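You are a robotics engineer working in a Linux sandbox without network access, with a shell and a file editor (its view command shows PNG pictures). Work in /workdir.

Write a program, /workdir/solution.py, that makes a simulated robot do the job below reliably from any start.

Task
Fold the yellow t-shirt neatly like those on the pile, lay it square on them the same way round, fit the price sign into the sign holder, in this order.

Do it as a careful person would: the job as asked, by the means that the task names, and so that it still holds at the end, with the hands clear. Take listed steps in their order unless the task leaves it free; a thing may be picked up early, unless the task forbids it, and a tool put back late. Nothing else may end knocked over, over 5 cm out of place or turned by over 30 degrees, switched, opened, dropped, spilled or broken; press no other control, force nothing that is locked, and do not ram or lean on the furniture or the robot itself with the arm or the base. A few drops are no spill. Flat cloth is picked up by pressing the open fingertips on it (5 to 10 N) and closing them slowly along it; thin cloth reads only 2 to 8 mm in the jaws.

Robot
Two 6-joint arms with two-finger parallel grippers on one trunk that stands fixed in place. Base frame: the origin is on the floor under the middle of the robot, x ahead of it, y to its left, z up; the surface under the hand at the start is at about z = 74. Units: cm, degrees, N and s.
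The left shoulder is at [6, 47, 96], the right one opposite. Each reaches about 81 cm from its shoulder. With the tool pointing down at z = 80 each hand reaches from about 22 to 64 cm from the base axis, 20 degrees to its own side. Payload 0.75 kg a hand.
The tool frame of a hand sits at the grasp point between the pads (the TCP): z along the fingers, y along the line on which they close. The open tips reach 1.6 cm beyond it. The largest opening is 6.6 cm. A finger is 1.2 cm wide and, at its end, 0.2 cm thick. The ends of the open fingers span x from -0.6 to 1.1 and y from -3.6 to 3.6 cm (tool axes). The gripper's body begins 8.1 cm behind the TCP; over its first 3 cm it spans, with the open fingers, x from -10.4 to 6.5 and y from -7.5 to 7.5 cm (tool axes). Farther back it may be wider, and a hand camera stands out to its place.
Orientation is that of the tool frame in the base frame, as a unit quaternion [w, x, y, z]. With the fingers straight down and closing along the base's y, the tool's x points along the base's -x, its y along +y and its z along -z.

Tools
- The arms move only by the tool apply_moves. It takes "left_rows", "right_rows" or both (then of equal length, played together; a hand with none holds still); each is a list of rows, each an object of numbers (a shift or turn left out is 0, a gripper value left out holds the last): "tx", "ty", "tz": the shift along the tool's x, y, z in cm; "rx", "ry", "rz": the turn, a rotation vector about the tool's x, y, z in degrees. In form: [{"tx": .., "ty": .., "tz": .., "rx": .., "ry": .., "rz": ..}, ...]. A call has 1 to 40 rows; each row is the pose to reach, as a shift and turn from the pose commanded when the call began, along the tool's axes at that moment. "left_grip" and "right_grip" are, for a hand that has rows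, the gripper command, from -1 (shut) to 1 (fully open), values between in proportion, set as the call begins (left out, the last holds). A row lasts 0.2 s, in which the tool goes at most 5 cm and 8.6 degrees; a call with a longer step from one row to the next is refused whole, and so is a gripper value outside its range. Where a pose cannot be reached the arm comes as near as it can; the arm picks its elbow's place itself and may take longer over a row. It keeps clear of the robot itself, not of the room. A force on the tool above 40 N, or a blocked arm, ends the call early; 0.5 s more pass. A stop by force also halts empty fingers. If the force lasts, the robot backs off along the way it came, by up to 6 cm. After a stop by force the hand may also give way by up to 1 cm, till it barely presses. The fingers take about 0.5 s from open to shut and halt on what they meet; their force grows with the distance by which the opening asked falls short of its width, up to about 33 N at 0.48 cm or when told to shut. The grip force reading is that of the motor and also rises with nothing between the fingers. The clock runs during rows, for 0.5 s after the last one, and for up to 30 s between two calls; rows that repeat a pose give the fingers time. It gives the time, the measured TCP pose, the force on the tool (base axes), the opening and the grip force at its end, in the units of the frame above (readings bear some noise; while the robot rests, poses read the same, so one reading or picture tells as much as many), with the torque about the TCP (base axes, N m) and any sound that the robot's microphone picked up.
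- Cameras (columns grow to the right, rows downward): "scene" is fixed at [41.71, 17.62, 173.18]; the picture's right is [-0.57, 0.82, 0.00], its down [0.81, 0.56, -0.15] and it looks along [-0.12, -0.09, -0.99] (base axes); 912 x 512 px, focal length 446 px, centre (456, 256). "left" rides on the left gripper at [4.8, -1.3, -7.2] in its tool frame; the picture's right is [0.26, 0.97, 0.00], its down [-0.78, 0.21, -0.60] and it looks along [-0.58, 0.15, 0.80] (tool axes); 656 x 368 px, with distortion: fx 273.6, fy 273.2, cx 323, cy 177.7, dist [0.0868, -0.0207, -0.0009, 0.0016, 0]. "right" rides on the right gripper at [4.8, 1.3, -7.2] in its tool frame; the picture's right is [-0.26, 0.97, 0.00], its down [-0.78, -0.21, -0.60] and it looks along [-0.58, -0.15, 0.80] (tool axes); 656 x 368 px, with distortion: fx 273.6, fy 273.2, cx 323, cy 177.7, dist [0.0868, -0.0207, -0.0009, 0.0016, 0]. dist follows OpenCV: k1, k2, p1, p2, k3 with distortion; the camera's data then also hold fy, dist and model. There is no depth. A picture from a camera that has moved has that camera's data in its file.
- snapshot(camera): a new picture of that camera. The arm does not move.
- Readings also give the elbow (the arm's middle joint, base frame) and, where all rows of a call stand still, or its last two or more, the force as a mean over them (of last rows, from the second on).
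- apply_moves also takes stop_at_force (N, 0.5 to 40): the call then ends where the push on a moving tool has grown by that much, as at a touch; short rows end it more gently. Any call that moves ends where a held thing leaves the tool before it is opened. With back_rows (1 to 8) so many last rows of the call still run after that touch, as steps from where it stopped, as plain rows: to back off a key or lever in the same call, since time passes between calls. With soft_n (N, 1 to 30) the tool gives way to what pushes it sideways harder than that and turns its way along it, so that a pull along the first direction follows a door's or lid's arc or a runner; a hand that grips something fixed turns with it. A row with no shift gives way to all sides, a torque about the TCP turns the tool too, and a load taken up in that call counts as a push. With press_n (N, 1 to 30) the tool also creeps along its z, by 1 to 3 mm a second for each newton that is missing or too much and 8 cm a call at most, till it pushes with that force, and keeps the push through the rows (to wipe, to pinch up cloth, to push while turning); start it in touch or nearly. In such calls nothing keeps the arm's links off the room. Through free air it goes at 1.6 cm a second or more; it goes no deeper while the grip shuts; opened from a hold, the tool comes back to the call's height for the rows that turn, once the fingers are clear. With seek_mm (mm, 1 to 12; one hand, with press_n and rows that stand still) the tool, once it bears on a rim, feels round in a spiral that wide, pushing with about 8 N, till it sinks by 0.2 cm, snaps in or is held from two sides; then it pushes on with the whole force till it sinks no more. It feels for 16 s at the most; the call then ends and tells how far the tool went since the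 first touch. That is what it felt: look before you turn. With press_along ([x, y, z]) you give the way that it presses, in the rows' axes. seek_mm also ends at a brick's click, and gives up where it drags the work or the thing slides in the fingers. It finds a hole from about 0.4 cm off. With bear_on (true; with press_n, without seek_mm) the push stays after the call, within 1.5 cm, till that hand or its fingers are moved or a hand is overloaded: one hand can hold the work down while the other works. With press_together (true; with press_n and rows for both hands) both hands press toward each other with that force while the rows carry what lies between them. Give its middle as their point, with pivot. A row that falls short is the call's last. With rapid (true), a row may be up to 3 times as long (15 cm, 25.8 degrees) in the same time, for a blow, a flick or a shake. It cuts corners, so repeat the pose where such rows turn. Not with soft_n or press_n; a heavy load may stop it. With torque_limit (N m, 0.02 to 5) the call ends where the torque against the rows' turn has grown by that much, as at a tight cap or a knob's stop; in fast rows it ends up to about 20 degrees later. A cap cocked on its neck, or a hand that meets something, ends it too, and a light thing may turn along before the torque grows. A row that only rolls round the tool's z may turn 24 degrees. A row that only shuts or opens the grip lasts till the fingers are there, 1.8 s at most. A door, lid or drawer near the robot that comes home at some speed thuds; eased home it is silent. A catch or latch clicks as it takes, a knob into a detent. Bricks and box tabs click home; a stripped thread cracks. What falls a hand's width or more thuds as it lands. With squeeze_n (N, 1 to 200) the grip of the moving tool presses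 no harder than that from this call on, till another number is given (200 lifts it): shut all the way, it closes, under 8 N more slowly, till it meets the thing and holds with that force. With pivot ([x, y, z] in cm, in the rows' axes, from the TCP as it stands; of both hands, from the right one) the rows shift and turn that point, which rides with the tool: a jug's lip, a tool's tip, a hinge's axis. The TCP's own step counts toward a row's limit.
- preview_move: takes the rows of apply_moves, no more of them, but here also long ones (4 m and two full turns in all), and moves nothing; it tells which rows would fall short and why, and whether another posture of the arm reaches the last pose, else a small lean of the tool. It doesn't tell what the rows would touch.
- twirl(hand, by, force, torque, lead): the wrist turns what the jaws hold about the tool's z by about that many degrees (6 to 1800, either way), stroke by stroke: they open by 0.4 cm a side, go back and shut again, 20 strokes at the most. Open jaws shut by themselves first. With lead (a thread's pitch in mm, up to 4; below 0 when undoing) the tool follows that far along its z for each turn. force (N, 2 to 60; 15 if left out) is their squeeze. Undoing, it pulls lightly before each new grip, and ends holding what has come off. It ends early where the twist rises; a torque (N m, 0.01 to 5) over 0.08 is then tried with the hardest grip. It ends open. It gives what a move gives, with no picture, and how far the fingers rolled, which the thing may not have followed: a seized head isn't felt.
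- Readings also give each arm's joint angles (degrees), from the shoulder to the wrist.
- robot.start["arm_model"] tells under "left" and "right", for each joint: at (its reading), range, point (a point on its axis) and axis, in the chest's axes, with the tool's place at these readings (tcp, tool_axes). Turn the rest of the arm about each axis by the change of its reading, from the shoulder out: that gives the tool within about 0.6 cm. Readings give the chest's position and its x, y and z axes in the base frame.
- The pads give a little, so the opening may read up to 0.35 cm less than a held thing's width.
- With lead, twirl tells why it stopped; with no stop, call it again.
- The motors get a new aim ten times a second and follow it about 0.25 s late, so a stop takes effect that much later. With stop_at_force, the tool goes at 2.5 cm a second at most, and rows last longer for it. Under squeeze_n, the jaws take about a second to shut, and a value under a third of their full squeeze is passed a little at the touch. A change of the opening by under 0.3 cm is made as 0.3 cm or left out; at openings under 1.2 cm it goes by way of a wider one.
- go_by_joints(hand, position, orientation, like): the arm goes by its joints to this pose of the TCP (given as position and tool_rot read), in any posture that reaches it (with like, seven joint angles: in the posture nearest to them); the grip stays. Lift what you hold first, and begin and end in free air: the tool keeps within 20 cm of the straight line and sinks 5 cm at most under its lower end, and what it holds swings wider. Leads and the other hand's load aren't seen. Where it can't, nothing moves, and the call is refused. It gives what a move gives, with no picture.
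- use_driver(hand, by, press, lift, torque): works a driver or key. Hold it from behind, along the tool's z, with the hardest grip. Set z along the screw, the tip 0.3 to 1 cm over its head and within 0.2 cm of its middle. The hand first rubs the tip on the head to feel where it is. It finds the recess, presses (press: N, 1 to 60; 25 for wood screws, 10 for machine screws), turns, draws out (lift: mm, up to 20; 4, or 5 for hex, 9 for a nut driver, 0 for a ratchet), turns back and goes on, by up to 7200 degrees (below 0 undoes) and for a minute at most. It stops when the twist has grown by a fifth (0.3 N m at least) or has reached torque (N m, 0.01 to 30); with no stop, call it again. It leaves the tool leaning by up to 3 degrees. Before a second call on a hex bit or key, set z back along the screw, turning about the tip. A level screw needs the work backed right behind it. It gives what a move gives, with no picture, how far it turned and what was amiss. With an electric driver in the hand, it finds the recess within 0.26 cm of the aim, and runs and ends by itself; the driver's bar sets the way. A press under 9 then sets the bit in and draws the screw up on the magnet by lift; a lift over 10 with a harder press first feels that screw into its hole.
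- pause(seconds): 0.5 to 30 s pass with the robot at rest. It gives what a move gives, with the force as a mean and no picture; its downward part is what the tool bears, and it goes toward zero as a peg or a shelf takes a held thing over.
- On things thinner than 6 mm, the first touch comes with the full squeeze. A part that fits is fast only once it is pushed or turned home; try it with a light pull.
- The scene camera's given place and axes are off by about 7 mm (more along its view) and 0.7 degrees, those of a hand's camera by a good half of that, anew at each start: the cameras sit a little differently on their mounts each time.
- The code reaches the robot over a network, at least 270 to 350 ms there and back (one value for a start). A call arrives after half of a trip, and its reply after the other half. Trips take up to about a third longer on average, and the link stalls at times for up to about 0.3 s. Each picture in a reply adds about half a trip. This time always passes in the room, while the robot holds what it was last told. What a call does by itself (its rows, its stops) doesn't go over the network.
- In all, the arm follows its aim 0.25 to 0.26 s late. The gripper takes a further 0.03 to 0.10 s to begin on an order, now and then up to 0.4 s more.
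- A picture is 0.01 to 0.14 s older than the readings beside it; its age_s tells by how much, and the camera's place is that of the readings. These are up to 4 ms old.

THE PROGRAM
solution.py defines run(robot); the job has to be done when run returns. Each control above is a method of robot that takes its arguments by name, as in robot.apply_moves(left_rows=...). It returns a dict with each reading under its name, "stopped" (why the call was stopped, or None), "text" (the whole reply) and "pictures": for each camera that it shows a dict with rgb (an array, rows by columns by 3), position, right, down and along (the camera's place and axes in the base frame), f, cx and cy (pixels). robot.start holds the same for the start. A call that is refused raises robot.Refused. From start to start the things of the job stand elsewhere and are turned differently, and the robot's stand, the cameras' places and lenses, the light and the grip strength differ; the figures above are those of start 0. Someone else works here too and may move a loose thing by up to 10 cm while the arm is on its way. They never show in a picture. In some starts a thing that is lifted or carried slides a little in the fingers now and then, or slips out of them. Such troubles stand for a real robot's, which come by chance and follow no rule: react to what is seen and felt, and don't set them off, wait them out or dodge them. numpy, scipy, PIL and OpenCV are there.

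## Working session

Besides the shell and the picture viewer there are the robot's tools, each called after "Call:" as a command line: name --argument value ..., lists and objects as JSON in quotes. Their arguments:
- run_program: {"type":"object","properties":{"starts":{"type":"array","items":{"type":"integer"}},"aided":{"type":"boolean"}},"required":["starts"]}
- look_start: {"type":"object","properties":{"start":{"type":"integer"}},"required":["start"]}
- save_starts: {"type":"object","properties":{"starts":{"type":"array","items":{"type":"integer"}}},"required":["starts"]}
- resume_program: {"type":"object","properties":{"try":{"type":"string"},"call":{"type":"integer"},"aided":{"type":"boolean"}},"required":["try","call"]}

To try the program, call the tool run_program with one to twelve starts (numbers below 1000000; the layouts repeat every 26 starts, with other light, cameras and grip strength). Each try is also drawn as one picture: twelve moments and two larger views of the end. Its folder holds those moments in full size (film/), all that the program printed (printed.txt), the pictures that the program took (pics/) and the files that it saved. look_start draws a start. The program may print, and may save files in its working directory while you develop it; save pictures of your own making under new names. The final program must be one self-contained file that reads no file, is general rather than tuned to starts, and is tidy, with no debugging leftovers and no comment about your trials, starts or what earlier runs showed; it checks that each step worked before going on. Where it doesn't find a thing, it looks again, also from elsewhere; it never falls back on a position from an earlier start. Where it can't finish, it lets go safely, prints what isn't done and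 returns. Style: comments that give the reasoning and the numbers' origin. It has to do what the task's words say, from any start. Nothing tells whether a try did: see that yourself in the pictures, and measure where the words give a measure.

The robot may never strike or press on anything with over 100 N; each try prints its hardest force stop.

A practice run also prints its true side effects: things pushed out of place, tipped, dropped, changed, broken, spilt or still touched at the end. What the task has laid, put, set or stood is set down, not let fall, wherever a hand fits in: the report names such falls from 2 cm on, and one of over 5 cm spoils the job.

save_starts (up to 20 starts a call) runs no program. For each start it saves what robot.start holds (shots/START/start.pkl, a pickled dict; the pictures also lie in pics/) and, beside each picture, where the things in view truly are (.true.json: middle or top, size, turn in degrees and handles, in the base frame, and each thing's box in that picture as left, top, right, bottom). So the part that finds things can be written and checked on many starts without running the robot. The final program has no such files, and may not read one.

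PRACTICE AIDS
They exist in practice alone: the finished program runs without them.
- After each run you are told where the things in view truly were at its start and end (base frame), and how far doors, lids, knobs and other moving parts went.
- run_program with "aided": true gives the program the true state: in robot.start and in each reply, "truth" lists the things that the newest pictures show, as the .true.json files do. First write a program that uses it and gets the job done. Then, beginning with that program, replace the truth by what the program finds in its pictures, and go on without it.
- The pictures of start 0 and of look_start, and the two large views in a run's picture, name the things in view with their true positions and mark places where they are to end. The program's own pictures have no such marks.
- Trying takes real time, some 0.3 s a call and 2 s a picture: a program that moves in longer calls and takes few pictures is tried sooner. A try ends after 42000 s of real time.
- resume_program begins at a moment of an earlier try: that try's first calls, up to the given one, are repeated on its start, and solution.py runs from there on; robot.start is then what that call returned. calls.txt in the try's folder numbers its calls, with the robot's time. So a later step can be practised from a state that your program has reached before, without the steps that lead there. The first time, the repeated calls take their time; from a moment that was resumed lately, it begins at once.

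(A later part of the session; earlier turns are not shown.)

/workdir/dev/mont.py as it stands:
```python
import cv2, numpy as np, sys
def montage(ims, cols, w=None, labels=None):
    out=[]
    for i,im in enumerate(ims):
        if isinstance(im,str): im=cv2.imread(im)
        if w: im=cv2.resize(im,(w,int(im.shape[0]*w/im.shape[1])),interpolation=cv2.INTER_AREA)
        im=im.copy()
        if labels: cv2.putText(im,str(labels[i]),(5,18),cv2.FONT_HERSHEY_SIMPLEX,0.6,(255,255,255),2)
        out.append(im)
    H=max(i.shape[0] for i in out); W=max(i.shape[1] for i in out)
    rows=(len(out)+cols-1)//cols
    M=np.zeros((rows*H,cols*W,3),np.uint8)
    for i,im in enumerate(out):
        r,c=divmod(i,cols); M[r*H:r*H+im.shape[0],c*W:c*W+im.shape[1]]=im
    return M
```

```bash
cd /workdir && grep -vE "^\s+(REACH|GAP|miss)" runs/050_start175/log.txt | grep -vE "^\[.*(shut_on|park)" | head -125 | tail -100 | cut -c1-190; ls runs/050_start175/pics | head -50; cat dev/e35.py
```

```text
HEAP 382.31 [64.32 14.75  0.  ] [68.65  3.99  0.  ] [55.59 24.04  0.  ] -9.0 1.79 [41. 13.  0.]
TIPS 4.7 0.9
[28 hover t=56.7 w=58] l [64.  14.9 91.8] e[-0.3  0.3 -1.2] F[-7  4 -1] o6.55 g0.0 q[39  0 63  0] 
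  snap 29 scene ('own', [[52.3, 16.2, 74.2], [59.3, 17.6, 74.2], [64.7, 6.5, 74.1], [55.3, 24.9, 74.1]], [68.1, 14.2, 74.5], 84.4) ([57.4, -16.0], 7.0) ([57.5, -15.3], 4.0)
DISTURBED 0.0
[30 slide_heap t=59.5 w=86] l [64.5 14.6 77.4] e[ 0.2 -0.1  0.8] F[2 0 9] o6.57 g0.2 q[45  0 46  0] 
[31 slide_heap t=61.8 w=212] l [64.7 14.6 77.5] e[ 0.4 -0.   0.9] F[-4  3 11] o1.68 g32.8 q[44  0 46  0] 
[32 slide_heap t=64.3 w=373] l [45.5 23.8 77. ] e[ 0.4  0.1 -0.5] F[ 6 -4  6] o1.51 g27.7 q[ 93   0  50 -41] 
[33 slide_heap t=65.6 w=426] l [45.2 23.9 76.9] e[-0.   0.2 -0.6] F[ 2 -2  2] o4.33 g0.1 q[ 93   0  50 -41] 
[34 slide_heap t=67.2 w=465] l [44.8 24.1 89.1] e[-0.3  0.3 -2.4] F[-1  0 -2] o4.33 g0.0 q[ 86   0  71 -42] 
  snap 37 scene ('own', [[34.9, 32.5, 74.3], [41.9, 30.1, 74.5], [39.9, 18.5, 74.1], [41.3, 37.9, 74.1]], [46.8, 22.6, 74.4], 82.7)
   FIND PILE (56.9 -15.7 h5.7) 1.0 0.7517889
  snap 38 scene ('own', [[34.9, 32.5, 74.3], [41.9, 30.1, 74.5], [39.9, 18.5, 74.1], [41.3, 37.9, 74.1]], [46.8, 22.6, 74.4], 82.7)
[39 views t=76.2 w=478] l [ 27.3  36.3 111.4] e[-0.1  0.2 -0.6] F[ 0  1 -2] o6.59 g0.1 q[106   0  92   0] 
  snap 40 left ([34.6, -15.6, 76.5], -66.0, 0)
HEAP 320.19 [44.74 27.16  0.  ] [42.91 16.25  0.  ] [42.07 37.83  0.  ] -0.81 14.49 [41. 13.  0.]
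TIPS 3.8 0.8
[42 hover t=82.8 w=484] l [42.6 16.4 92.5] e[-0.2  0.3 -0.5] F[-4  3 -1] o6.59 g0.0 q[78  0 76  0] 
  snap 43 scene ('own', [[34.9, 32.5, 74.3], [41.9, 30.1, 74.5], [39.9, 18.5, 74.1], [41.3, 37.9, 74.1]], [46.8, 22.6, 74.4], 82.7) ([57.4, -16.0], 7.0) ([57.5, -15.3], 4.0)
DISTURBED 0.0
[44 pinch t=85.4 w=486] l [42.7 16.3 78.2] e[-0.2  0.1 -0.1] F[ 1 -1  1] o3.99 g0.0 q[86  0 56  0] 
[45 pinch t=86.8 w=500] l [42.6 16.4 75.8] e[-0.4  0.3 -0.4] F[-2  1  1] o3.99 g0.1 q[86  0 53  0] 
[46 pinch t=88.7 w=537] l [42.7 16.3 75.7] e[-0.3  0.2 -0.5] F[-5  3 10] o3.99 g0.0 q[86  0 53  0] 
[47 pinch t=94.5 w=674] l [43.  16.4 75.8] e[0.3 0.1 0. ] F[-1  2  8] o1.32 g0.5 q[86  0 52  0] 
GRIP left [(0.04, 33.7)]
[49 pinch t=97.3 w=735] l [42.8 15.9 75.8] e[-0.3 -0.5 -0.2] F[-2 -1  8] o4.62 g0.2 q[86  0 52  0] 
[50 pinch t=99.0 w=768] l [41.7 16.8 78.3] e[-0.2 -0.2 -0. ] F[ 0 -2  1] o4.64 g0.1 q[90  0 53  0] 
[51 pinch t=100.4 w=782] l [41.8 16.9 76. ] e[-0.4 -0.2 -0.2] F[0 1 2] o4.64 g0.1 q[90  0 50  0] 
[52 pinch t=102.3 w=820] l [41.9 16.9 75.8] e[-0.3 -0.2 -0.4] F[-3  2 10] o4.64 g0.1 q[90  0 50  0] 
[53 pinch t=104.3 w=865] l [42.2 17.1 75.8] e[0.3 0.2 0. ] F[1 2 6] o1.18 g0.8 q[90  0 50  0] 
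GRIP left [(0.25, 33.8)]
[55 carry t=107.1 w=924] l [40.8 13.1 77.2] e[-0.1  0.2 -0.3] F[-3  4  1] o0.23 g33.0 q[84  0 55  4] 
[56 release t=108.3 w=946] l [40.8 13.  77.2] e[-0.2  0.1 -0.3] F[-3  3  1] o3.04 g0.0 q[84  0 55  4] 
[57 release t=109.8 w=960] l [40.3 13.3 84.2] e[-0.6  0.4 -2.3] F[ 0  0 -2] o3.04 g0.0 q[81  0 67  4] 
  snap 60 scene ('own', [[34.9, 31.8, 74.2], [40.8, 27.6, 74.2], [39.0, 14.5, 74.5], [41.5, 37.5, 74.1]], [46.5, 20.2, 74.3], 82.2)
   FIND PILE (56.9 -15.7 h5.6) 1.0 0.7512968
HEAP 331.38 [41.02 26.89  0.  ] [38.63 14.99  0.  ] [41.15 39.01  0.  ] 2.36 13.47 [41. 13.  0.]
TIPS 0.6 1.6
PLAN 1.54 Stroke(hand='right', start=array([ 56.93682436, -15.72058377,   0.        ]), shift=array([-3. ,  7.5,  0. ]), heading=np.float64(31.553360730774433), pile=(53.9 -8.2 h5.7))
[61 hover t=119.9 w=969] r [ 56.8 -15.8  92.1] e[-0.2 -0.2 -0.9] F[-8 -5 -1] o6.57 g0.2 q[37  3 85  0] 
  snap 62 scene ('own', [[34.9, 31.8, 74.2], [40.8, 27.6, 74.2], [39.0, 14.5, 74.5], [41.5, 37.5, 74.1]], [46.5, 20.2, 74.3], 82.2) ([57.4, -16.0], 7.0) ([57.5, -15.3], 4.0)
DISTURBED 0.0
[63 drag t=122.1 w=971] r [ 56.7 -15.7  82.1] e[-0.1  0.1 -0.2] F[1 2 2] o6.57 g0.0 q[53  3 65 -4] 
[64 drag t=123.7 w=972] r [ 56.8 -15.9  80. ] e[-0.1  0.  -0.2] F[2 1 1] o6.57 g0.1 q[54  4 63 -5] 
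[65 drag t=125.5 w=975] r [ 56.9 -15.9  79.5] e[-0.   0.1 -0.7] F[-4 -2  8] o6.57 g0.0 q[54  4 62 -5] 
[66 drag t=129.0 w=980] r [54.5 -8.6 79.5] e[ 0.8 -0.8  0. ] F[-4 -8  9] o6.53 g0.2 q[43  1 67  5] 
[67 drag t=130.3 w=982] r [53.4 -8.3 83.8] e[-1.1  0.2 -3.7] F[-2 -2 -2] o6.57 g0.0 q[35  2 78  5] 
  snap 70 scene ('own', [[34.9, 31.8, 74.2], [40.8, 27.6, 74.2], [39.0, 14.5, 74.5], [41.5, 37.5, 74.1]], [46.5, 20.2, 74.3], 82.2)
   FIND PILE (54.3 -8.5 h5.1) 1.0 0.7526209
PILE want (53.9 -8.2 h5.7) got (54.3 -8.5 h5.1) 0.07
  snap 71 scene ('own', [[34.9, 31.8, 74.2], [40.8, 27.6, 74.2], [39.0, 14.5, 74.5], [41.5, 37.5, 74.1]], [46.5, 20.2, 74.3], 82.2)
   FIND PILE (54.3 -8.5 h5.1) 1.0 0.7532476
HEAP 331.25 [41.02 26.89  0.  ] [38.61 15.    0.  ] [40.91 39.02  0.  ] 2.36 13.69 [41. 13.  0.]
TIPS 0.6 1.6
[72 hover t=142.2 w=993] r [38.8 14.6 91.9] e[-0.1 -0.4 -1.1] F[-4 -8 -2] o6.57 g0.0 q[36  3 53  0] | l [40.3 39.1 92.6] e[-0.6  0.2 -0.4] F[-3  1  0] o3.04 g0.1 q[110   0  66   0] 
  snap 73 scene ('own', [[34.9, 31.8, 74.2], [40.8, 27.6, 74.2], [39.0, 14.5, 74.5], [41.5, 37.5, 74.1]], [46.5, 20.2, 74.3], 82.2) ([54.9, -8.8], 6.0) ([54.9, -8.2], 3.0)
DISTURBED 0.0
[74 pinch t=146.5 w=1000] l [40.9 39.  78.4] e[-0.   0.1  0.1] F[ 1 -1  2] o4.03 g0.1 q[118   0  40 -82] | r [38.6 13.5 77.4] e[-0.5 -0.5 -1.1] F[-5 -6  2] o3.99 g0.1 q[ 48  33  37 -47] 
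[75 pinch t=148.0 w=1027] l [40.9 39.  76.2] e[0.  0.1 0.1] F[1 0 2] o4.03 g0.1 q[119   0  36 -82] | r [39.4 14.4 76.7] e[-0.3  0.   0.2] F[-5 -7  9] o3.97 g0.0 q[ 43  33  37 -47] 
[76 pinch t=149.9 w=1066] l [41.1 39.  75.7] e[ 0.2  0.1 -0.5] F[-1  1 15] o3.99 g0.1 q[119   0  35 -82] 
[77 pinch t=151.2 w=1091] l [41.1 38.9 75.7] e[ 0.  -0.1 -0. ] F[ 1 -1  6] o1.32 g1.0 q[119   0  34 -82] 
GRIP left [(0.29, 9.1), (0.23, 33.5)]
[81 pinch t=157.2 w=1208] r [39.4 14.5 76.7] e[-0.2  0.1  0.2] F[-5 -5  7] o3.97 g0.0 q[ 43  33  37 -47] 
[82 pinch t=158.6 w=1233] r [39.8 14.3 76.6] e[ 0.3 -0.2 -0. ] F[-2 -4  8] o1.26 g0.2 q[ 43  33  37 -46] 
GRIP right [(0.23, 33.7)]
[84 carry t=165.5 w=1357] l [58.4 35.1 92.9] e[-0.1 -0.1 -3.4] F[ 0  0 -2] o0.21 g33.2 q[71  0 67  0] | r [49.1 -6.5 92.8] e[-0.5  0.1 -3.9] F[-1  0 -3] o0.21 g32.9 q[47  3 78  0] 
FLAT PLAN (40.3 32.7 h-45.0)
[85 carry t=168.5 w=1411] l [ 62.4  38.4 116.1] e[ 0.4 -0.3 -1.4] F[3 0 2] o0.21 g33.2 q[35  0 84  0] | r [ 30.7   7.8 115.9] e[ 0.1  0.4 -1.8] F[2 1 0] o0.21 g32.3 q[38  2 73  0] 
[86 shake_out t=172.2 w=1481] l [ 56.6  44.7 114.5] e[ 0.9 -0.4 -2.5] F[-1  0 -3] o0.21 g32.9 q[ 36   0 103   0] | r [ 24.4  14.  116.9] e[ 0.1  0.2 -1.1] F[2 2 2] o0.21 g32.6 q[36  3 62  0]
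[87 carry t=174.3 w=1519] l [ 54.4  47.1 112.7] e[ 0.8 -0.2 -2.3] F[ 7 -1  3] o0.21 g33.1 q[49  0 98  0] | r [ 22.2  16.  115. ] e[-0.1  0.2 -1.1] F[ 0 -2 -1] o0.21 g33.3 q[37  3 60  0] 
[88 carry t=179.4 w=1611] l [74.  26.8 80.5] e[-0.4  0.3 -1. ] F[0 0 2] o0.21 g33.2 q[42  0 36  0] | r [42.4 -5.  80.6] e[-0.6  0.  -2.1] F[3 4 0] o0.21 g33.1 q[75  2 49  0] 
[89 release t=180.9 w=1645] l [74.1 26.7 80.4] e[-0.3  0.2 -1.1] F[ 2 -1  1] o4.01 g0.1 q[42  0 36  0] | r [42.5 -5.1 80.5] e[-0.5 -0.1 -2.1] F[ 3  2 -1] o4.01 g0.0 q[76  2 49  0] 
[90 release t=182.4 w=1672] l [73.8 26.6 85.5] e[-0.6  0.1 -5.1] F[-1  0 -1] o4.01 g0.0 q[34  0 48  0] | r [42.4 -5.1 88.3] e[-0.6 -0.2 -3.3] F[ 0  0 -2] o4.01 g0.1 q[69  2 62  0] 
  snap 94 scene ('own', [[46.1, 23.9, 74.2], [50.5, 14.0, 76.9], [41.3, -2.8, 75.7], [75.0, 25.7, 75.9]], [53.9, 17.6, 74.5], 79.8)
FLAT (56.0 17.0 h-45.0) (44.3 18.9 h-3.6) 0.8 0.29781803 0.6 None
[95 views t=193.0 w=1681] l [ 30.8  33.6 111.6] e[-0.4  0.2 -0.4] F[-3  2 -2] o6.59 g0.0 q[100   0  90   0] 
  snap 96 left ([34.6, -15.6, 76.5], -66.0, 0)
FLAT (56.0 17.0 h-45.0) (55.1 24.0 h-49.6) 1.0 0.21015908 0.4 None
  snap 98 scene ('own', [[46.1, 23.9, 74.2], [50.5, 14.0, 76.9], [41.3, -2.8, 75.7], [75.0, 25.7, 75.9]], [53.9, 17.6, 74.5], 79.8)
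[99 views t=200.0 w=1687] l [ 52.9  29.5 111.4] e[-0.1 -0.1 -0.6] F[-6  2 -4] o6.59 g0.0 q[ 42   0 102   0] 
  snap 100 left ([34.6, -15.6, 76.5], -66.0, 0)
SLEEVE left 223 [ 1.  21.5 74.7]
  snap 102 scene ('own', [[46.1, 23.9, 74.2], [50.5, 14.0, 76.9], [41.3, -2.8, 75.7], [75.0, 25.7, 75.9]], [53.9, 17.6, 74.5], 79.8)
SLEEVE right 138 [  1.  -21.5  74.7]
[103 hover t=208.0 w=1693] l [74.  25.4 91.9] e[-0.6  0.3 -1.1] F[-8  3  0] o6.59 g0.1 q[39  0 44  0] | r [44.2 -5.3 92.4] e[ 0.  -0.3 -0.6] F[-6 -7 -2] o4.01 g0.1 q[36  3 94  0] 
  snap 104 scene ('own', [[46.1, 23.9, 74.2], [50.5, 14.0, 76.9], [41.3, -2.8, 75.7], [75.0, 25.7, 75.9]], [53.9, 17.6, 74.5], 79.8) ([54.9, -8.8], 6.0) ([54.9, -8.2], 3.0)
DISTURBED 0.0
[105 pinch t=210.5 w=1707] l [72.7 25.7 76.9] e[-0.7  0.5 -1.2] F[-6  3  2] o3.99 g0.2 q[ 52 -37  25  48] | r [44.1 -5.2 82.3] e[-0.  -0.2 -0.2] F[1 2 2] o4.01 g0.0 q[50  3 78  2] 
[106 pinch t=212.0 w=1746] l [74.1 24.9 76.4] e[0.  0.2 0.4] F[-6  4 10] o3.99 g0.2 q[ 46 -37  25  48] | r [44.2 -5.1 79.9] e[-0.1 -0.3 -0.5] F[-1 -2  2] o4.01 g0.1 q[50  3 75  2] 
[107 pinch t=213.9 w=1794] l [74.1 24.9 76.4] e[0.1 0.1 0.4] F[-6  3  7] o3.99 g0.1 q[ 46 -37  25  48] 
[108 pinch t=215.3 w=1829] l [74.  24.5 76.4] e[-0.1 -0.4 -0. ] F[-5  2  7] o1.3 g0.4 q[ 46 -37  25  48] 
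GRIP left [(0.42, 33.3)]
[110 pinch t=219.0 w=1915] r [44.2 -5.  79.4] e[ 0.  -0.1 -1. ] F[0 0 6] o4.01 g0.0 q[51  3 74  2] 
[111 pinch t=220.2 w=1945] r [44.3 -5.  79.3] e[ 0.1  0.  -0.1] F[2 1 7] o1.32 g0.8 q[51  3 73  2] 
GRIP right [(0.0, 23.3)]
[113 pinch t=222.8 w=2016] r [43.9 -4.5 79.3] e[-0.5  0.4 -0.1] F[-2  1  8] o4.62 g0.1 q[51  3 74  3] 
[114 pinch t=224.5 w=2061] r [44.2 -4.7 81.8] e[-0.3 -0.1 -0.8] F[2 3 1] o4.66 g0.0 q[48  3 78  3] 
[115 pinch t=226.0 w=2099] r [44.3 -4.8 79.9] e[-0.5 -0.2 -0.5] F[-5 -4  1] o4.66 g0.1 q[48  3 77  2] 
[116 pinch t=227.8 w=2139] r [44.5 -4.6 79.5] e[-0.3 -0.  -1. ] F[-2 -2  5] o4.64 g0.1 q[48  3 76  2] 
[117 pinch t=229.1 w=2170] r [44.7 -4.7 79.4] e[ 0.2 -0.1 -0.1] F[-6 -8  6] o1.34 g0.0 q[48  3 76  2] 
000_left.json
000_left.png
000_right.json
000_right.png
000_scene.json
000_scene.png
004_scene.json
004_scene.png
007_scene.json
007_scene.png
009_scene.json
009_scene.png
011_scene.json
011_scene.png
013_scene.json
013_scene.png
015_scene.json
015_scene.png
019_scene.json
019_scene.png
020_scene.json
020_scene.png
021_scene.json
021_scene.png
024_right.json
024_right.png
028_scene.json
028_scene.png
029_scene.json
029_scene.png
031_left.json
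031_left.png
035_scene.json
035_scene.png
045_scene.json
045_scene.png
046_scene.json
046_scene.png
048_left.json
048_left.png
052_scene.json
052_scene.png
074_scene.json
074_scene.png
076_scene.json
076_scene.png
085_scene.json
085_scene.png
086_scene.json
086_scene.png

Job.inspect=lambda s:None
Job.peek=lambda s:None
SPOIL=[57.12, 36.88, 34.48, 39.26]
def spoil(j,g):
    if not any(abs(j.robot.start['pictures']['scene']['position'][0]-x)<0.02 for x in SPOIL): return g
    log('SPOILT'); return g._replace(spot=g.spot-2.3*j.room.pile.ahead,roll=0)
Job.spoil=spoil
def meas(j,planned,tag):
    fold=j.search(lambda v:find_doubled(v,planned)) or planned
    h=hem_overhang(j.last_view,fold,planned)
    t=TRUTH['yellow t-shirt'][0]; o=planned.to_own(np.array(t['own_corners']+[t['neck']]))
    log('MEAS',tag,h,planned.to_own(fold.origin)[:2],o[[0,1,4],:2].ravel())
    return fold,h,o[1,0]-planned.to_own(fold(10,-5))[0]
def tug(j,fold,length):
    spot=fold(10.3+np.copysign(3.3,length),-CREASE)
    j.pinch({'right':Grip(spot,fold.heading+20,3,0*UP,30)})
    p,t=j.arms.aimed['right']
    j.carry({'right':[leaned('right',p+UP*z+fold.ahead*s*(length+np.copysign(0.6,length)),t) for z,s in ((3.5,0),(3.5,1),(0.8,1))]},step=1)
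    j.release(['right'],3.5)
_lv=Job.level_halves; Job.tested=False
def lv(j,planned):
    if not j.tested:
        j.tested=True
        fold,h,e=meas(j,planned,'start'); L=2*(1 if h>0.6 else -1)
        j.stroke(fold,L); fold,h,e2=meas(j,planned,'stroke %d'%L); good=(e-e2)/L>0.35
        j.stroke(fold,-L); fold,h,e=meas(j,planned,'stroke %d'%-L)
        if not good:
            tug(j,fold,L); fold,h,e2=meas(j,planned,'tug %d'%L)
            return fold,h
    return _lv(j,planned)
Job.level_halves=lv
def main(robot):
    job=Job(robot); job.survey()
    job.attempt('fold',job.fold_shirt)
```

View /workdir/runs/050_start175/film.png

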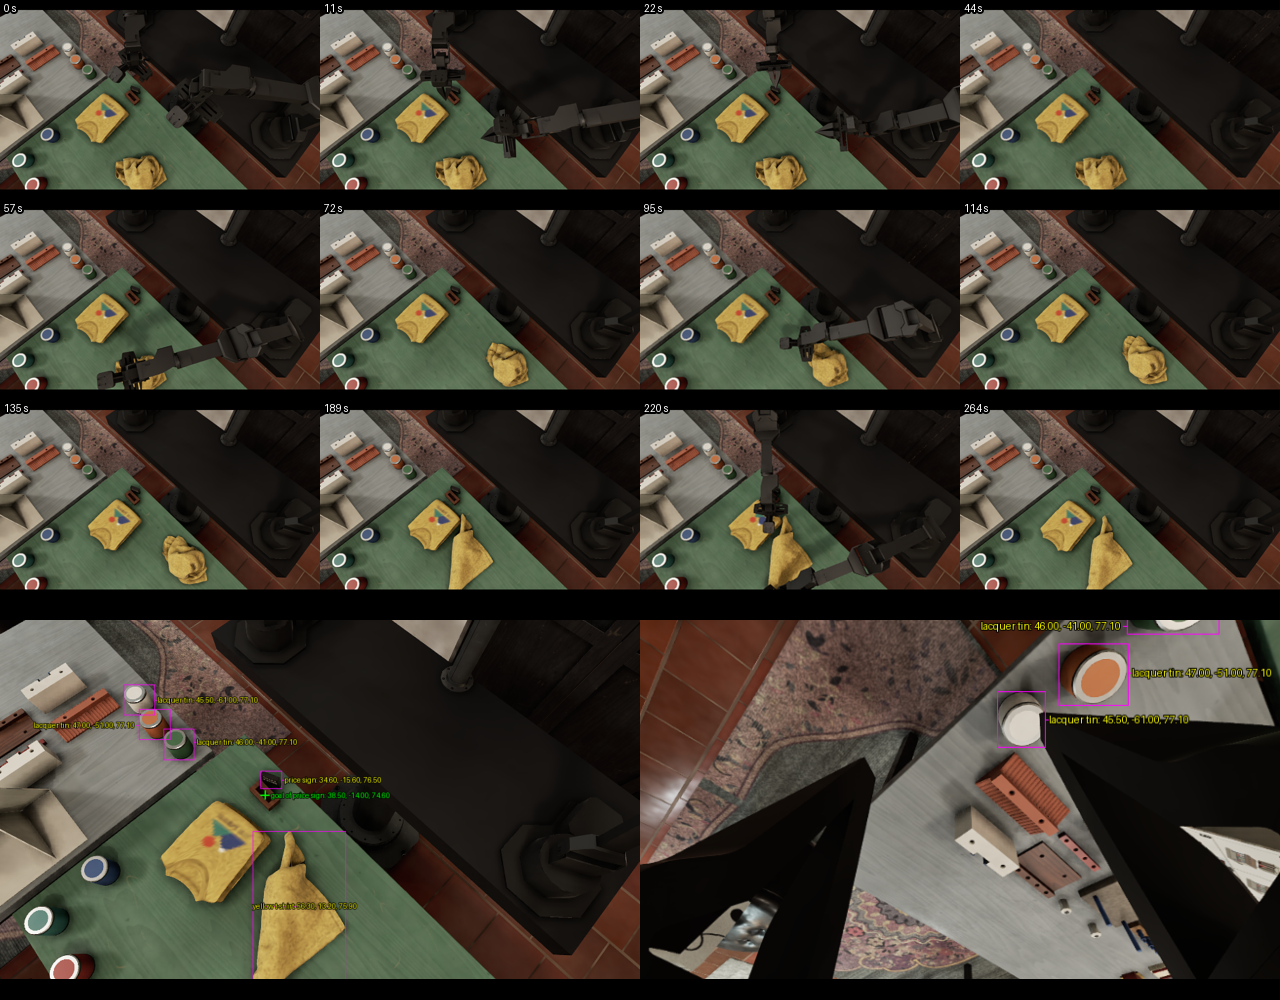

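```bash
cd /workdir && for s in 302 305 244 253 224 235 304 157 287 243 310; do echo "=== $s"; awk '/^HELD AT/{p=1} p' runs/050_start$s/log.txt | grep -E "^(HELD AT|HEM |GRIP|  snap.*own|STATE)" | cut -c1-170 | head -14; grep -E "stopped|force" runs/050_start$s/log.txt | grep -i "force" | cut -c1-300; done
```

```text
=== 302
HELD AT [ 4.45 -8.39 79.27] [20.24 -8.34 79.2 ] [-9.02 -4.61 79.27] [ 6.77 -5.09 79.2 ] {'right': np.float64(33.766162923149885), 'left': np.float64(-19.157810719412907)}
  snap 140 scene ('own', [[64.0, 13.1, 74.6], [66.7, -14.5, 79.5], [58.6, -19.9, 71.0], [54.3, 16.4, 75.4]], [65.9, -1.5, 79.1], 81.3) ([57.2, -5.5], 4.0) ([56.9, -5.1], 
  snap 142 scene ('own', [[64.0, 13.1, 74.6], [66.7, -15.1, 79.0], [59.9, -19.6, 72.9], [54.2, 16.3, 75.4]], [64.9, -2.8, 80.8], 85.8) ([57.2, -5.5], 4.0) ([56.9, -5.1], 
  snap 144 scene ('own', [[63.9, 13.0, 74.6], [66.7, -15.2, 78.9], [61.4, -18.2, 75.6], [54.7, 15.8, 75.3]], [63.8, -4.2, 82.3], 88.9) ([57.2, -5.5], 4.0) ([56.9, -5.1], 
HEM 29.19 0.06 0.27 [-3.98 -0.07  9.44]
GRIP right [(0.42, 8.2), (0.33, 28.3)]
  snap 154 scene ('own', [[63.9, 13.1, 74.5], [66.9, -14.7, 79.2], [59.8, -19.9, 71.5], [54.8, 15.8, 75.3]], [64.7, -4.4, 78.7], 81.5) ([57.3, -5.5], 4.0) ([56.9, -5.1], 
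  snap 156 scene ('own', [[63.9, 13.1, 74.3], [64.6, -12.2, 80.8], [61.2, -18.8, 74.5], [55.0, 15.6, 75.4]], [63.4, -5.3, 81.6], 86.1) ([57.3, -5.5], 5.0) ([56.9, -5.1], 
  snap 158 scene ('own', [[64.6, 12.1, 74.5], [62.7, -11.9, 83.6], [61.9, -15.6, 76.4], [55.5, 15.3, 75.3]], [62.2, -6.0, 83.8], 89.1) ([57.3, -5.5], 5.0) ([56.9, -5.1], 
HEM 29.44 3.12 0.33 [-3.86 -0.12  9.52]
  snap 180 scene ('own', [[61.6, -7.2, 78.3], [64.5, -5.6, 78.3], [59.5, -0.5, 79.4], [54.2, -7.5, 78.3]], [65.1, -3.4, 78.9], 83.1)
STATE laid {'name': 'yellow t-shirt', 'centre': [53.9, -4.8, 80.0], 'corners': [[47.2, -12.6, 80.3], [67.0, -10.8, 78.3], [63.3, 3.7, 79.2], [43.4, 1.2, 81.4]], 'top_z': 
  snap 181 scene ('own', [[61.6, -7.2, 78.3], [64.5, -5.6, 78.3], [59.5, -0.5, 79.4], [54.2, -7.5, 78.3]], [65.1, -3.4, 78.9], 83.1)
  snap 189 scene ('own', [[61.8, -7.0, 78.3], [64.8, -5.0, 78.3], [59.9, 0.0, 79.3], [54.3, -7.6, 78.3]], [65.5, -2.6, 79.0], 83.0)
=== 305
HELD AT [ 5.34 -8.75 79.72] [20.22 -8.81 79.41] [-8.52 -6.57 79.72] [ 6.27 -8.19 79.41] {'right': np.float64(31.615949603884825), 'left': np.float64(-51.56282457915874)}
  snap 154 scene ('own', [[58.9, 9.8, 75.0], [63.2, -17.1, 79.5], [54.0, -23.7, 74.5], [55.2, 13.7, 74.9]], [66.0, -7.6, 78.9], 81.3) ([56.5, -8.4], 7.0) ([56.5, -7.7], 4
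  snap 156 scene ('own', [[59.6, 9.1, 74.8], [61.3, -17.7, 84.8], [60.0, -20.9, 75.3], [55.6, 13.0, 74.9]], [64.6, -8.8, 82.2], 88.0) ([56.5, -8.4], 7.0) ([56.5, -7.7], 4
  snap 158 scene ('own', [[60.4, 8.0, 74.9], [59.3, -17.5, 87.4], [59.6, -19.9, 78.0], [56.5, 12.2, 74.9]], [63.4, -9.5, 84.5], 90.7) ([56.6, -8.4], 7.0) ([56.5, -7.7], 4
HEM 16.38 0.62 0.41 [-4.06  0.3  10.59]
GRIP right [(0.61, 8.9), (0.44, 33.4)]
  snap 169 scene ('own', [[60.3, 8.0, 74.9], [63.2, -18.1, 78.5], [59.3, -19.8, 74.1], [56.5, 12.1, 74.8]], [65.3, -10.0, 78.3], 81.1) ([56.5, -8.3], 8.0) ([56.4, -7.6], 
  snap 171 scene ('own', [[60.3, 8.0, 74.9], [61.1, -17.5, 85.3], [60.5, -20.1, 75.3], [56.5, 12.1, 74.9]], [64.5, -9.8, 83.1], 88.4) ([56.5, -8.3], 8.0) ([56.4, -7.6], 5
  snap 173 scene ('own', [[61.0, 7.1, 75.0], [59.3, -17.2, 87.8], [60.2, -19.7, 78.2], [57.2, 11.5, 74.9]], [63.3, -10.3, 85.2], 91.1) ([56.5, -8.3], 8.0) ([56.4, -7.6], 
HEM 16.25 0.5 0.44 [-3.84  0.41 10.81]
GRIP right [(0.48, 33.1)]
  snap 203 scene ('own', [[59.8, -8.5, 78.3], [63.2, -14.4, 78.3], [55.6, -6.1, 79.3], [54.9, -9.5, 78.7]], [65.4, -7.6, 79.1], 81.8)
STATE laid {'name': 'yellow t-shirt', 'centre': [53.3, -7.6, 79.5], 'corners': [[45.9, -16.6, 78.6], [63.8, -16.5, 78.8], [62.3, 2.2, 79.2], [42.1, -0.2, 79.9]], 'top_z':
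  snap 204 scene ('own', [[59.8, -8.5, 78.3], [63.2, -14.4, 78.3], [55.6, -6.1, 79.3], [54.9, -9.5, 78.7]], [65.4, -7.6, 79.1], 81.8)
[57 pinch t=106.5 w=722] l [40.  35.6 75.7] e[-1.5 -0.1 -0.1] F[0 0 0] o2.01 g0.2 q[117   1  38 -68] ['stopped in row 1 (left hand): the force on the tool passed its limit at 60 N (the readings are from after the stop); the commanded pose is now the mea']
=== 244
HELD AT [ 4.65 -8.25 79.35] [19.87 -8.88 79.05] [-8.97 -4.44 79.35] [ 6.18 -6.04 79.05] {'right': np.float64(52.866944599318856), 'left': np.float64(-24.116808052533568)}
  snap 132 scene ('own', [[54.2, 18.4, 75.6], [67.0, -5.5, 79.1], [56.4, -13.8, 74.7], [47.2, 20.8, 74.9]], [61.3, 2.0, 78.7], 81.3) ([55.5, -2.1], 23.0) ([55.2, -1.8], 2
  snap 134 scene ('own', [[54.4, 18.3, 75.6], [64.3, -6.4, 82.7], [56.7, -12.7, 74.9], [47.1, 20.7, 74.9]], [60.4, 1.2, 81.3], 85.6) ([55.5, -2.1], 23.0) ([55.2, -1.8], 2
  snap 136 scene ('own', [[55.2, 17.8, 75.5], [62.7, -6.9, 85.9], [59.3, -11.3, 75.9], [48.0, 20.3, 75.0]], [59.5, 0.2, 83.3], 88.5) ([55.5, -2.1], 23.0) ([55.2, -1.8], 2
HEM 27.12 2.5 0.29 [-3.86 -1.34  9.19]
=== 253
HELD AT [ 4.36 -8.6  79.39] [19.86 -8.37 79.24] [-9.3  -3.6  79.39] [ 6.18 -4.27 79.24] {'right': np.float64(35.99583115076505), 'left': np.float64(-28.628592446461525)}
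  snap 138 scene ('own', [[60.4, 10.7, 74.8], [64.2, -15.4, 78.9], [57.6, -18.6, 74.1], [52.6, 12.7, 74.1]], [63.1, -3.2, 79.1], 81.7) ([55.2, -8.6], 8.0) ([55.1, -7.9], 
  snap 140 scene ('own', [[60.4, 10.8, 74.7], [62.1, -13.9, 82.7], [58.2, -18.2, 74.9], [52.6, 12.7, 74.1]], [62.3, -4.4, 81.0], 86.5) ([55.2, -8.6], 8.0) ([55.1, -7.9], 
  snap 142 scene ('own', [[60.9, 9.9, 74.7], [60.0, -13.6, 84.9], [58.6, -18.3, 77.6], [52.6, 12.7, 74.1]], [61.3, -5.2, 83.0], 89.4) ([55.2, -8.6], 8.0) ([55.1, -7.9], 5
HEM 21.5 2.62 0.32 [-3.76 -0.09  9.69]
[145 let_go t=269.1 w=3223] r [ 60.5 -14.1  85. ] e[-0.3 -1.1  3.8] F[-4  0 -1] o0.32 g33.2 q[ 69  18  35 -12] | l [ 43.7 -12.2  80.2] e[-1.  -0.2 -0.7] F[-1  1  5] o0.32 g33.6 q[ 43 -39  40  54] ["stopped in row 3 (left hand): the force on the tool changed by as much as was asked; the commanded pos
=== 224
HELD AT [ 4.98 -8.07 79.37] [17.32 -8.51 79.25] [-8.98 -3.35 79.37] [ 3.35 -4.1  79.25] {'right': np.float64(28.04229858972287), 'left': np.float64(-19.95770141027713)}
  snap 134 scene ('own', [[61.9, 13.1, 74.5], [61.7, -12.0, 79.9], [51.4, -16.3, 74.5], [55.0, 16.4, 74.8]], [62.1, -2.9, 78.8], 81.1) ([55.3, -6.4], 0.0) ([55.1, -5.9], 
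  snap 136 scene ('own', [[62.1, 12.4, 74.4], [59.4, -11.4, 83.1], [54.7, -16.5, 76.7], [55.2, 16.0, 74.8]], [60.7, -4.3, 82.8], 88.5) ([55.3, -6.4], 1.0) ([55.1, -5.9], 
  snap 138 scene ('own', [[62.5, 10.5, 75.1], [57.8, -11.6, 85.0], [55.2, -15.7, 78.7], [55.6, 15.0, 74.7]], [59.6, -5.3, 84.5], 90.7) ([55.3, -6.4], 1.0) ([55.1, -5.9], 
HEM 21.31 6.62 0.39 [-3.5  -0.11 10.64]
=== 235
HELD AT [ 5.29 -8.15 78.24] [19.6  -7.5  78.88] [-6.64 -4.65 78.24] [ 7.68 -4.19 78.88] {'right': np.float64(42.310014617041205), 'left': np.float64(-29.391661703211717)}
  snap 231 scene ('own', [[60.3, 13.1, 75.1], [68.0, -12.1, 77.2], [54.9, -16.8, 74.7], [49.1, 14.8, 74.8]], [63.4, -0.2, 78.8], 81.1) ([55.4, -5.1], 12.0) ([55.2, -4.1],
  snap 233 scene ('own', [[60.7, 12.8, 75.1], [64.0, -9.7, 79.7], [55.4, -15.9, 74.8], [49.2, 14.8, 74.9]], [62.4, -1.4, 81.8], 86.1) ([55.4, -5.1], 12.0) ([55.2, -4.1], 
  snap 235 scene ('own', [[62.3, 11.4, 75.2], [62.2, -9.6, 82.9], [57.6, -15.6, 75.3], [50.0, 14.6, 75.0]], [61.3, -2.2, 84.2], 89.2) ([55.4, -5.1], 12.0) ([55.2, -4.1], 
HEM 15.94 6.75 0.35 [-3.7  -0.8   9.37]
=== 304
HELD AT [ 3.4  -8.15 78.95] [19.16 -7.25 79.06] [-7.82 -3.61 78.95] [ 7.97 -3.47 79.06] {'right': np.float64(35.73832958868774), 'left': np.float64(-31.901396109159172)}
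  snap 176 scene ('own', [[65.2, 12.6, 74.2], [70.4, -11.2, 79.4], [61.2, -19.3, 70.7], [57.4, 20.2, 75.5]], [67.9, -1.5, 78.7], 81.0) ([60.1, -6.3], 13.0) ([59.0, -4.9],
  snap 178 scene ('own', [[66.1, 11.5, 74.2], [67.2, -9.9, 80.0], [62.6, -19.0, 73.3], [58.3, 19.5, 75.5]], [66.8, -3.1, 81.5], 86.6) ([60.1, -6.3], 13.0) ([59.0, -4.9], 
  snap 180 scene ('own', [[67.6, 10.2, 74.6], [65.9, -9.4, 83.6], [63.7, -16.6, 75.6], [59.8, 18.7, 75.4]], [65.8, -3.7, 83.6], 89.5) ([59.0, -4.9], 5.0) ([60.1, -6.3], 1
HEM 17.69 4.12 0.43 [-3.74 -0.53  8.84]
  snap 202 scene ('own', [[67.7, -2.8, 78.3], [68.9, -11.1, 78.7], [58.5, -3.6, 79.2], [62.1, -7.2, 79.5]], [67.9, -5.1, 78.9], 81.9)
STATE laid {'name': 'yellow t-shirt', 'centre': [58.2, -6.0, 79.4], 'corners': [[50.1, -16.3, 80.5], [70.4, -14.5, 79.2], [68.2, 4.7, 78.6], [47.9, 1.9, 80.3]], 'top_z': 
  snap 203 scene ('own', [[67.7, -2.8, 78.3], [68.9, -11.1, 78.7], [58.5, -3.6, 79.2], [62.1, -7.2, 79.5]], [67.9, -5.1, 78.9], 81.9)
=== 157
HELD AT [ 3.29 -8.24 78.36] [20.67 -8.97 78.91] [-7.71 -4.84 78.36] [ 9.67 -5.57 78.91] {'right': np.float64(48.21145903088288), 'left': np.float64(-26.624055757757805)}
  snap 242 scene ('own', [[61.3, 14.5, 74.2], [67.7, -8.9, 76.0], [49.6, -20.8, 74.1], [49.9, 16.3, 75.4]], [59.8, -3.7, 78.8], 81.2) ([54.1, -3.5], 20.0) ([54.4, -3.0], 
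  snap 244 scene ('own', [[62.6, 13.4, 74.5], [65.9, -8.4, 82.9], [49.6, -20.9, 74.1], [50.5, 15.9, 75.4]], [58.8, -4.2, 83.0], 88.0) ([54.1, -3.5], 21.0) ([54.4, -3.0], 
  snap 246 scene ('own', [[63.8, 11.1, 74.9], [64.3, -8.9, 86.3], [49.7, -20.8, 74.1], [51.5, 15.5, 75.4]], [57.6, -4.5, 85.4], 91.0) ([54.1, -3.5], 21.0) ([54.4, -3.0], 
HEM 19.69 15.44 0.23 [-3.67 -1.04 11.19]
  snap 268 scene ('own', [[66.0, -1.6, 77.1], [65.8, -9.7, 76.8], [42.4, -5.6, 79.7], [50.4, -3.5, 78.2]], [59.8, -1.7, 81.0], 83.2)
STATE laid {'name': 'yellow t-shirt', 'centre': [52.7, -3.6, 79.8], 'corners': [[47.9, -14.8, 79.8], [67.1, -10.7, 76.3], [65.4, 5.2, 74.3], [41.9, 1.0, 80.6]], 'top_z': 
  snap 269 scene ('own', [[66.0, -1.6, 77.1], [65.8, -9.7, 76.8], [42.4, -5.6, 79.7], [50.4, -3.5, 78.2]], [59.8, -1.7, 81.0], 83.2)
  snap 281 scene ('own', [[67.0, -1.8, 74.1], [66.3, -8.9, 75.2], [47.3, -3.3, 79.7], [54.6, -2.7, 78.4]], [64.6, -0.3, 80.3], 83.3)
=== 287
HELD AT [ 4.56 -8.32 78.28] [17.24 -7.76 78.9 ] [-7.88 -3.7  78.28] [ 4.79 -2.93 78.9 ] {'right': np.float64(43.32607385367856), 'left': np.float64(-23.055086587644787)}
  snap 157 scene ('own', [[60.4, 14.0, 74.6], [66.9, -13.1, 78.8], [55.9, -17.5, 74.1], [51.1, 15.2, 75.2]], [62.7, 0.0, 78.7], 81.2) ([55.2, -5.1], 11.0) ([55.1, -4.2], 
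  snap 159 scene ('own', [[61.1, 13.0, 74.5], [63.8, -9.3, 78.9], [56.2, -16.6, 74.1], [51.3, 14.7, 75.3]], [61.9, -2.2, 81.5], 86.5) ([55.2, -5.1], 11.0) ([55.1, -4.2], 
  snap 161 scene ('own', [[61.7, 11.0, 75.1], [58.9, -7.0, 79.7], [57.9, -15.5, 75.0], [51.9, 13.8, 75.4]], [60.7, -3.2, 84.0], 89.5) ([55.2, -5.1], 11.0) ([55.1, -4.2], 
HEM 19.81 11.56 0.37 [-3.69 -1.06  9.5 ]
=== 243
HELD AT [ 4.36 -8.28 78.8 ] [17.7  -8.28 78.76] [-8.44 -4.27 78.8 ] [ 4.89 -4.8  78.76] {'right': np.float64(40.48857136709472), 'left': np.float64(-41.69143566199074)}
  snap 141 scene ('own', [[62.5, 13.3, 74.9], [69.1, -12.4, 79.7], [58.4, -20.3, 74.4], [57.5, 16.3, 75.7]], [67.6, -2.2, 79.1], 81.8) ([58.3, -6.8], 11.0) ([58.3, -5.9],
  snap 143 scene ('own', [[63.1, 12.6, 74.7], [65.2, -9.0, 80.2], [60.0, -19.6, 74.7], [57.7, 16.1, 75.6]], [66.7, -4.5, 80.9], 86.0) ([58.3, -6.8], 11.0) ([58.3, -5.9], 
  snap 145 scene ('own', [[64.0, 11.1, 74.8], [62.8, -9.0, 82.6], [61.5, -18.2, 76.2], [58.4, 15.6, 74.9]], [65.5, -5.9, 83.1], 88.8) ([58.3, -6.8], 11.0) ([58.3, -5.9], 
HEM 21.12 5.62 0.38 [-3.84 -1.19  9.07]
[148 let_go t=288.8 w=3287] r [ 62.7 -11.9  84.8] e[-0.8 -0.5  3.6] F[-6 -1 -1] o0.38 g33.4 q[ 53  11  43 -11] | l [ 49.2 -10.   80. ] e[ 0.1  0.9 -0.9] F[ 2 -2  3] o0.38 g32.9 q[ 48 -26  26  29] ["stopped in row 3 (left hand): the force on the tool changed by as much as was asked; the commanded pos
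=== 310
HELD AT [ 4.51 -8.12 79.32] [17.8  -8.27 78.76] [-8.97 -3.93 79.32] [ 4.3  -4.63 78.76] {'right': np.float64(32.33469729582515), 'left': np.float64(-15.665302704174852)}
  snap 171 scene ('own', [[61.5, 15.4, 75.0], [65.4, -11.5, 79.1], [56.1, -16.6, 74.1], [55.0, 19.2, 75.2]], [65.0, 0.7, 79.1], 81.5) ([56.0, -4.1], 2.0) ([55.7, -3.7], -
  snap 173 scene ('own', [[61.8, 14.7, 75.1], [61.1, -7.7, 79.1], [56.6, -15.1, 74.7], [55.4, 18.7, 75.1]], [63.6, -1.6, 80.5], 86.6) ([56.0, -4.1], 2.0) ([55.7, -3.7], -
  snap 175 scene ('own', [[62.5, 12.9, 75.2], [59.4, -7.2, 81.8], [57.0, -14.7, 77.1], [56.3, 17.5, 75.1]], [62.4, -2.8, 82.6], 89.2) ([56.0, -4.1], 2.0) ([55.7, -3.7], -
HEM 19.0 5.5 0.38 [-4.23  0.05  9.24]
```

```bash
cd /workdir && python3 dev/pk.py 050 "302 305 304 157" "^MEAS start;^MEAS tug;^STATE laid" && echo ok
```

```text
ok
```

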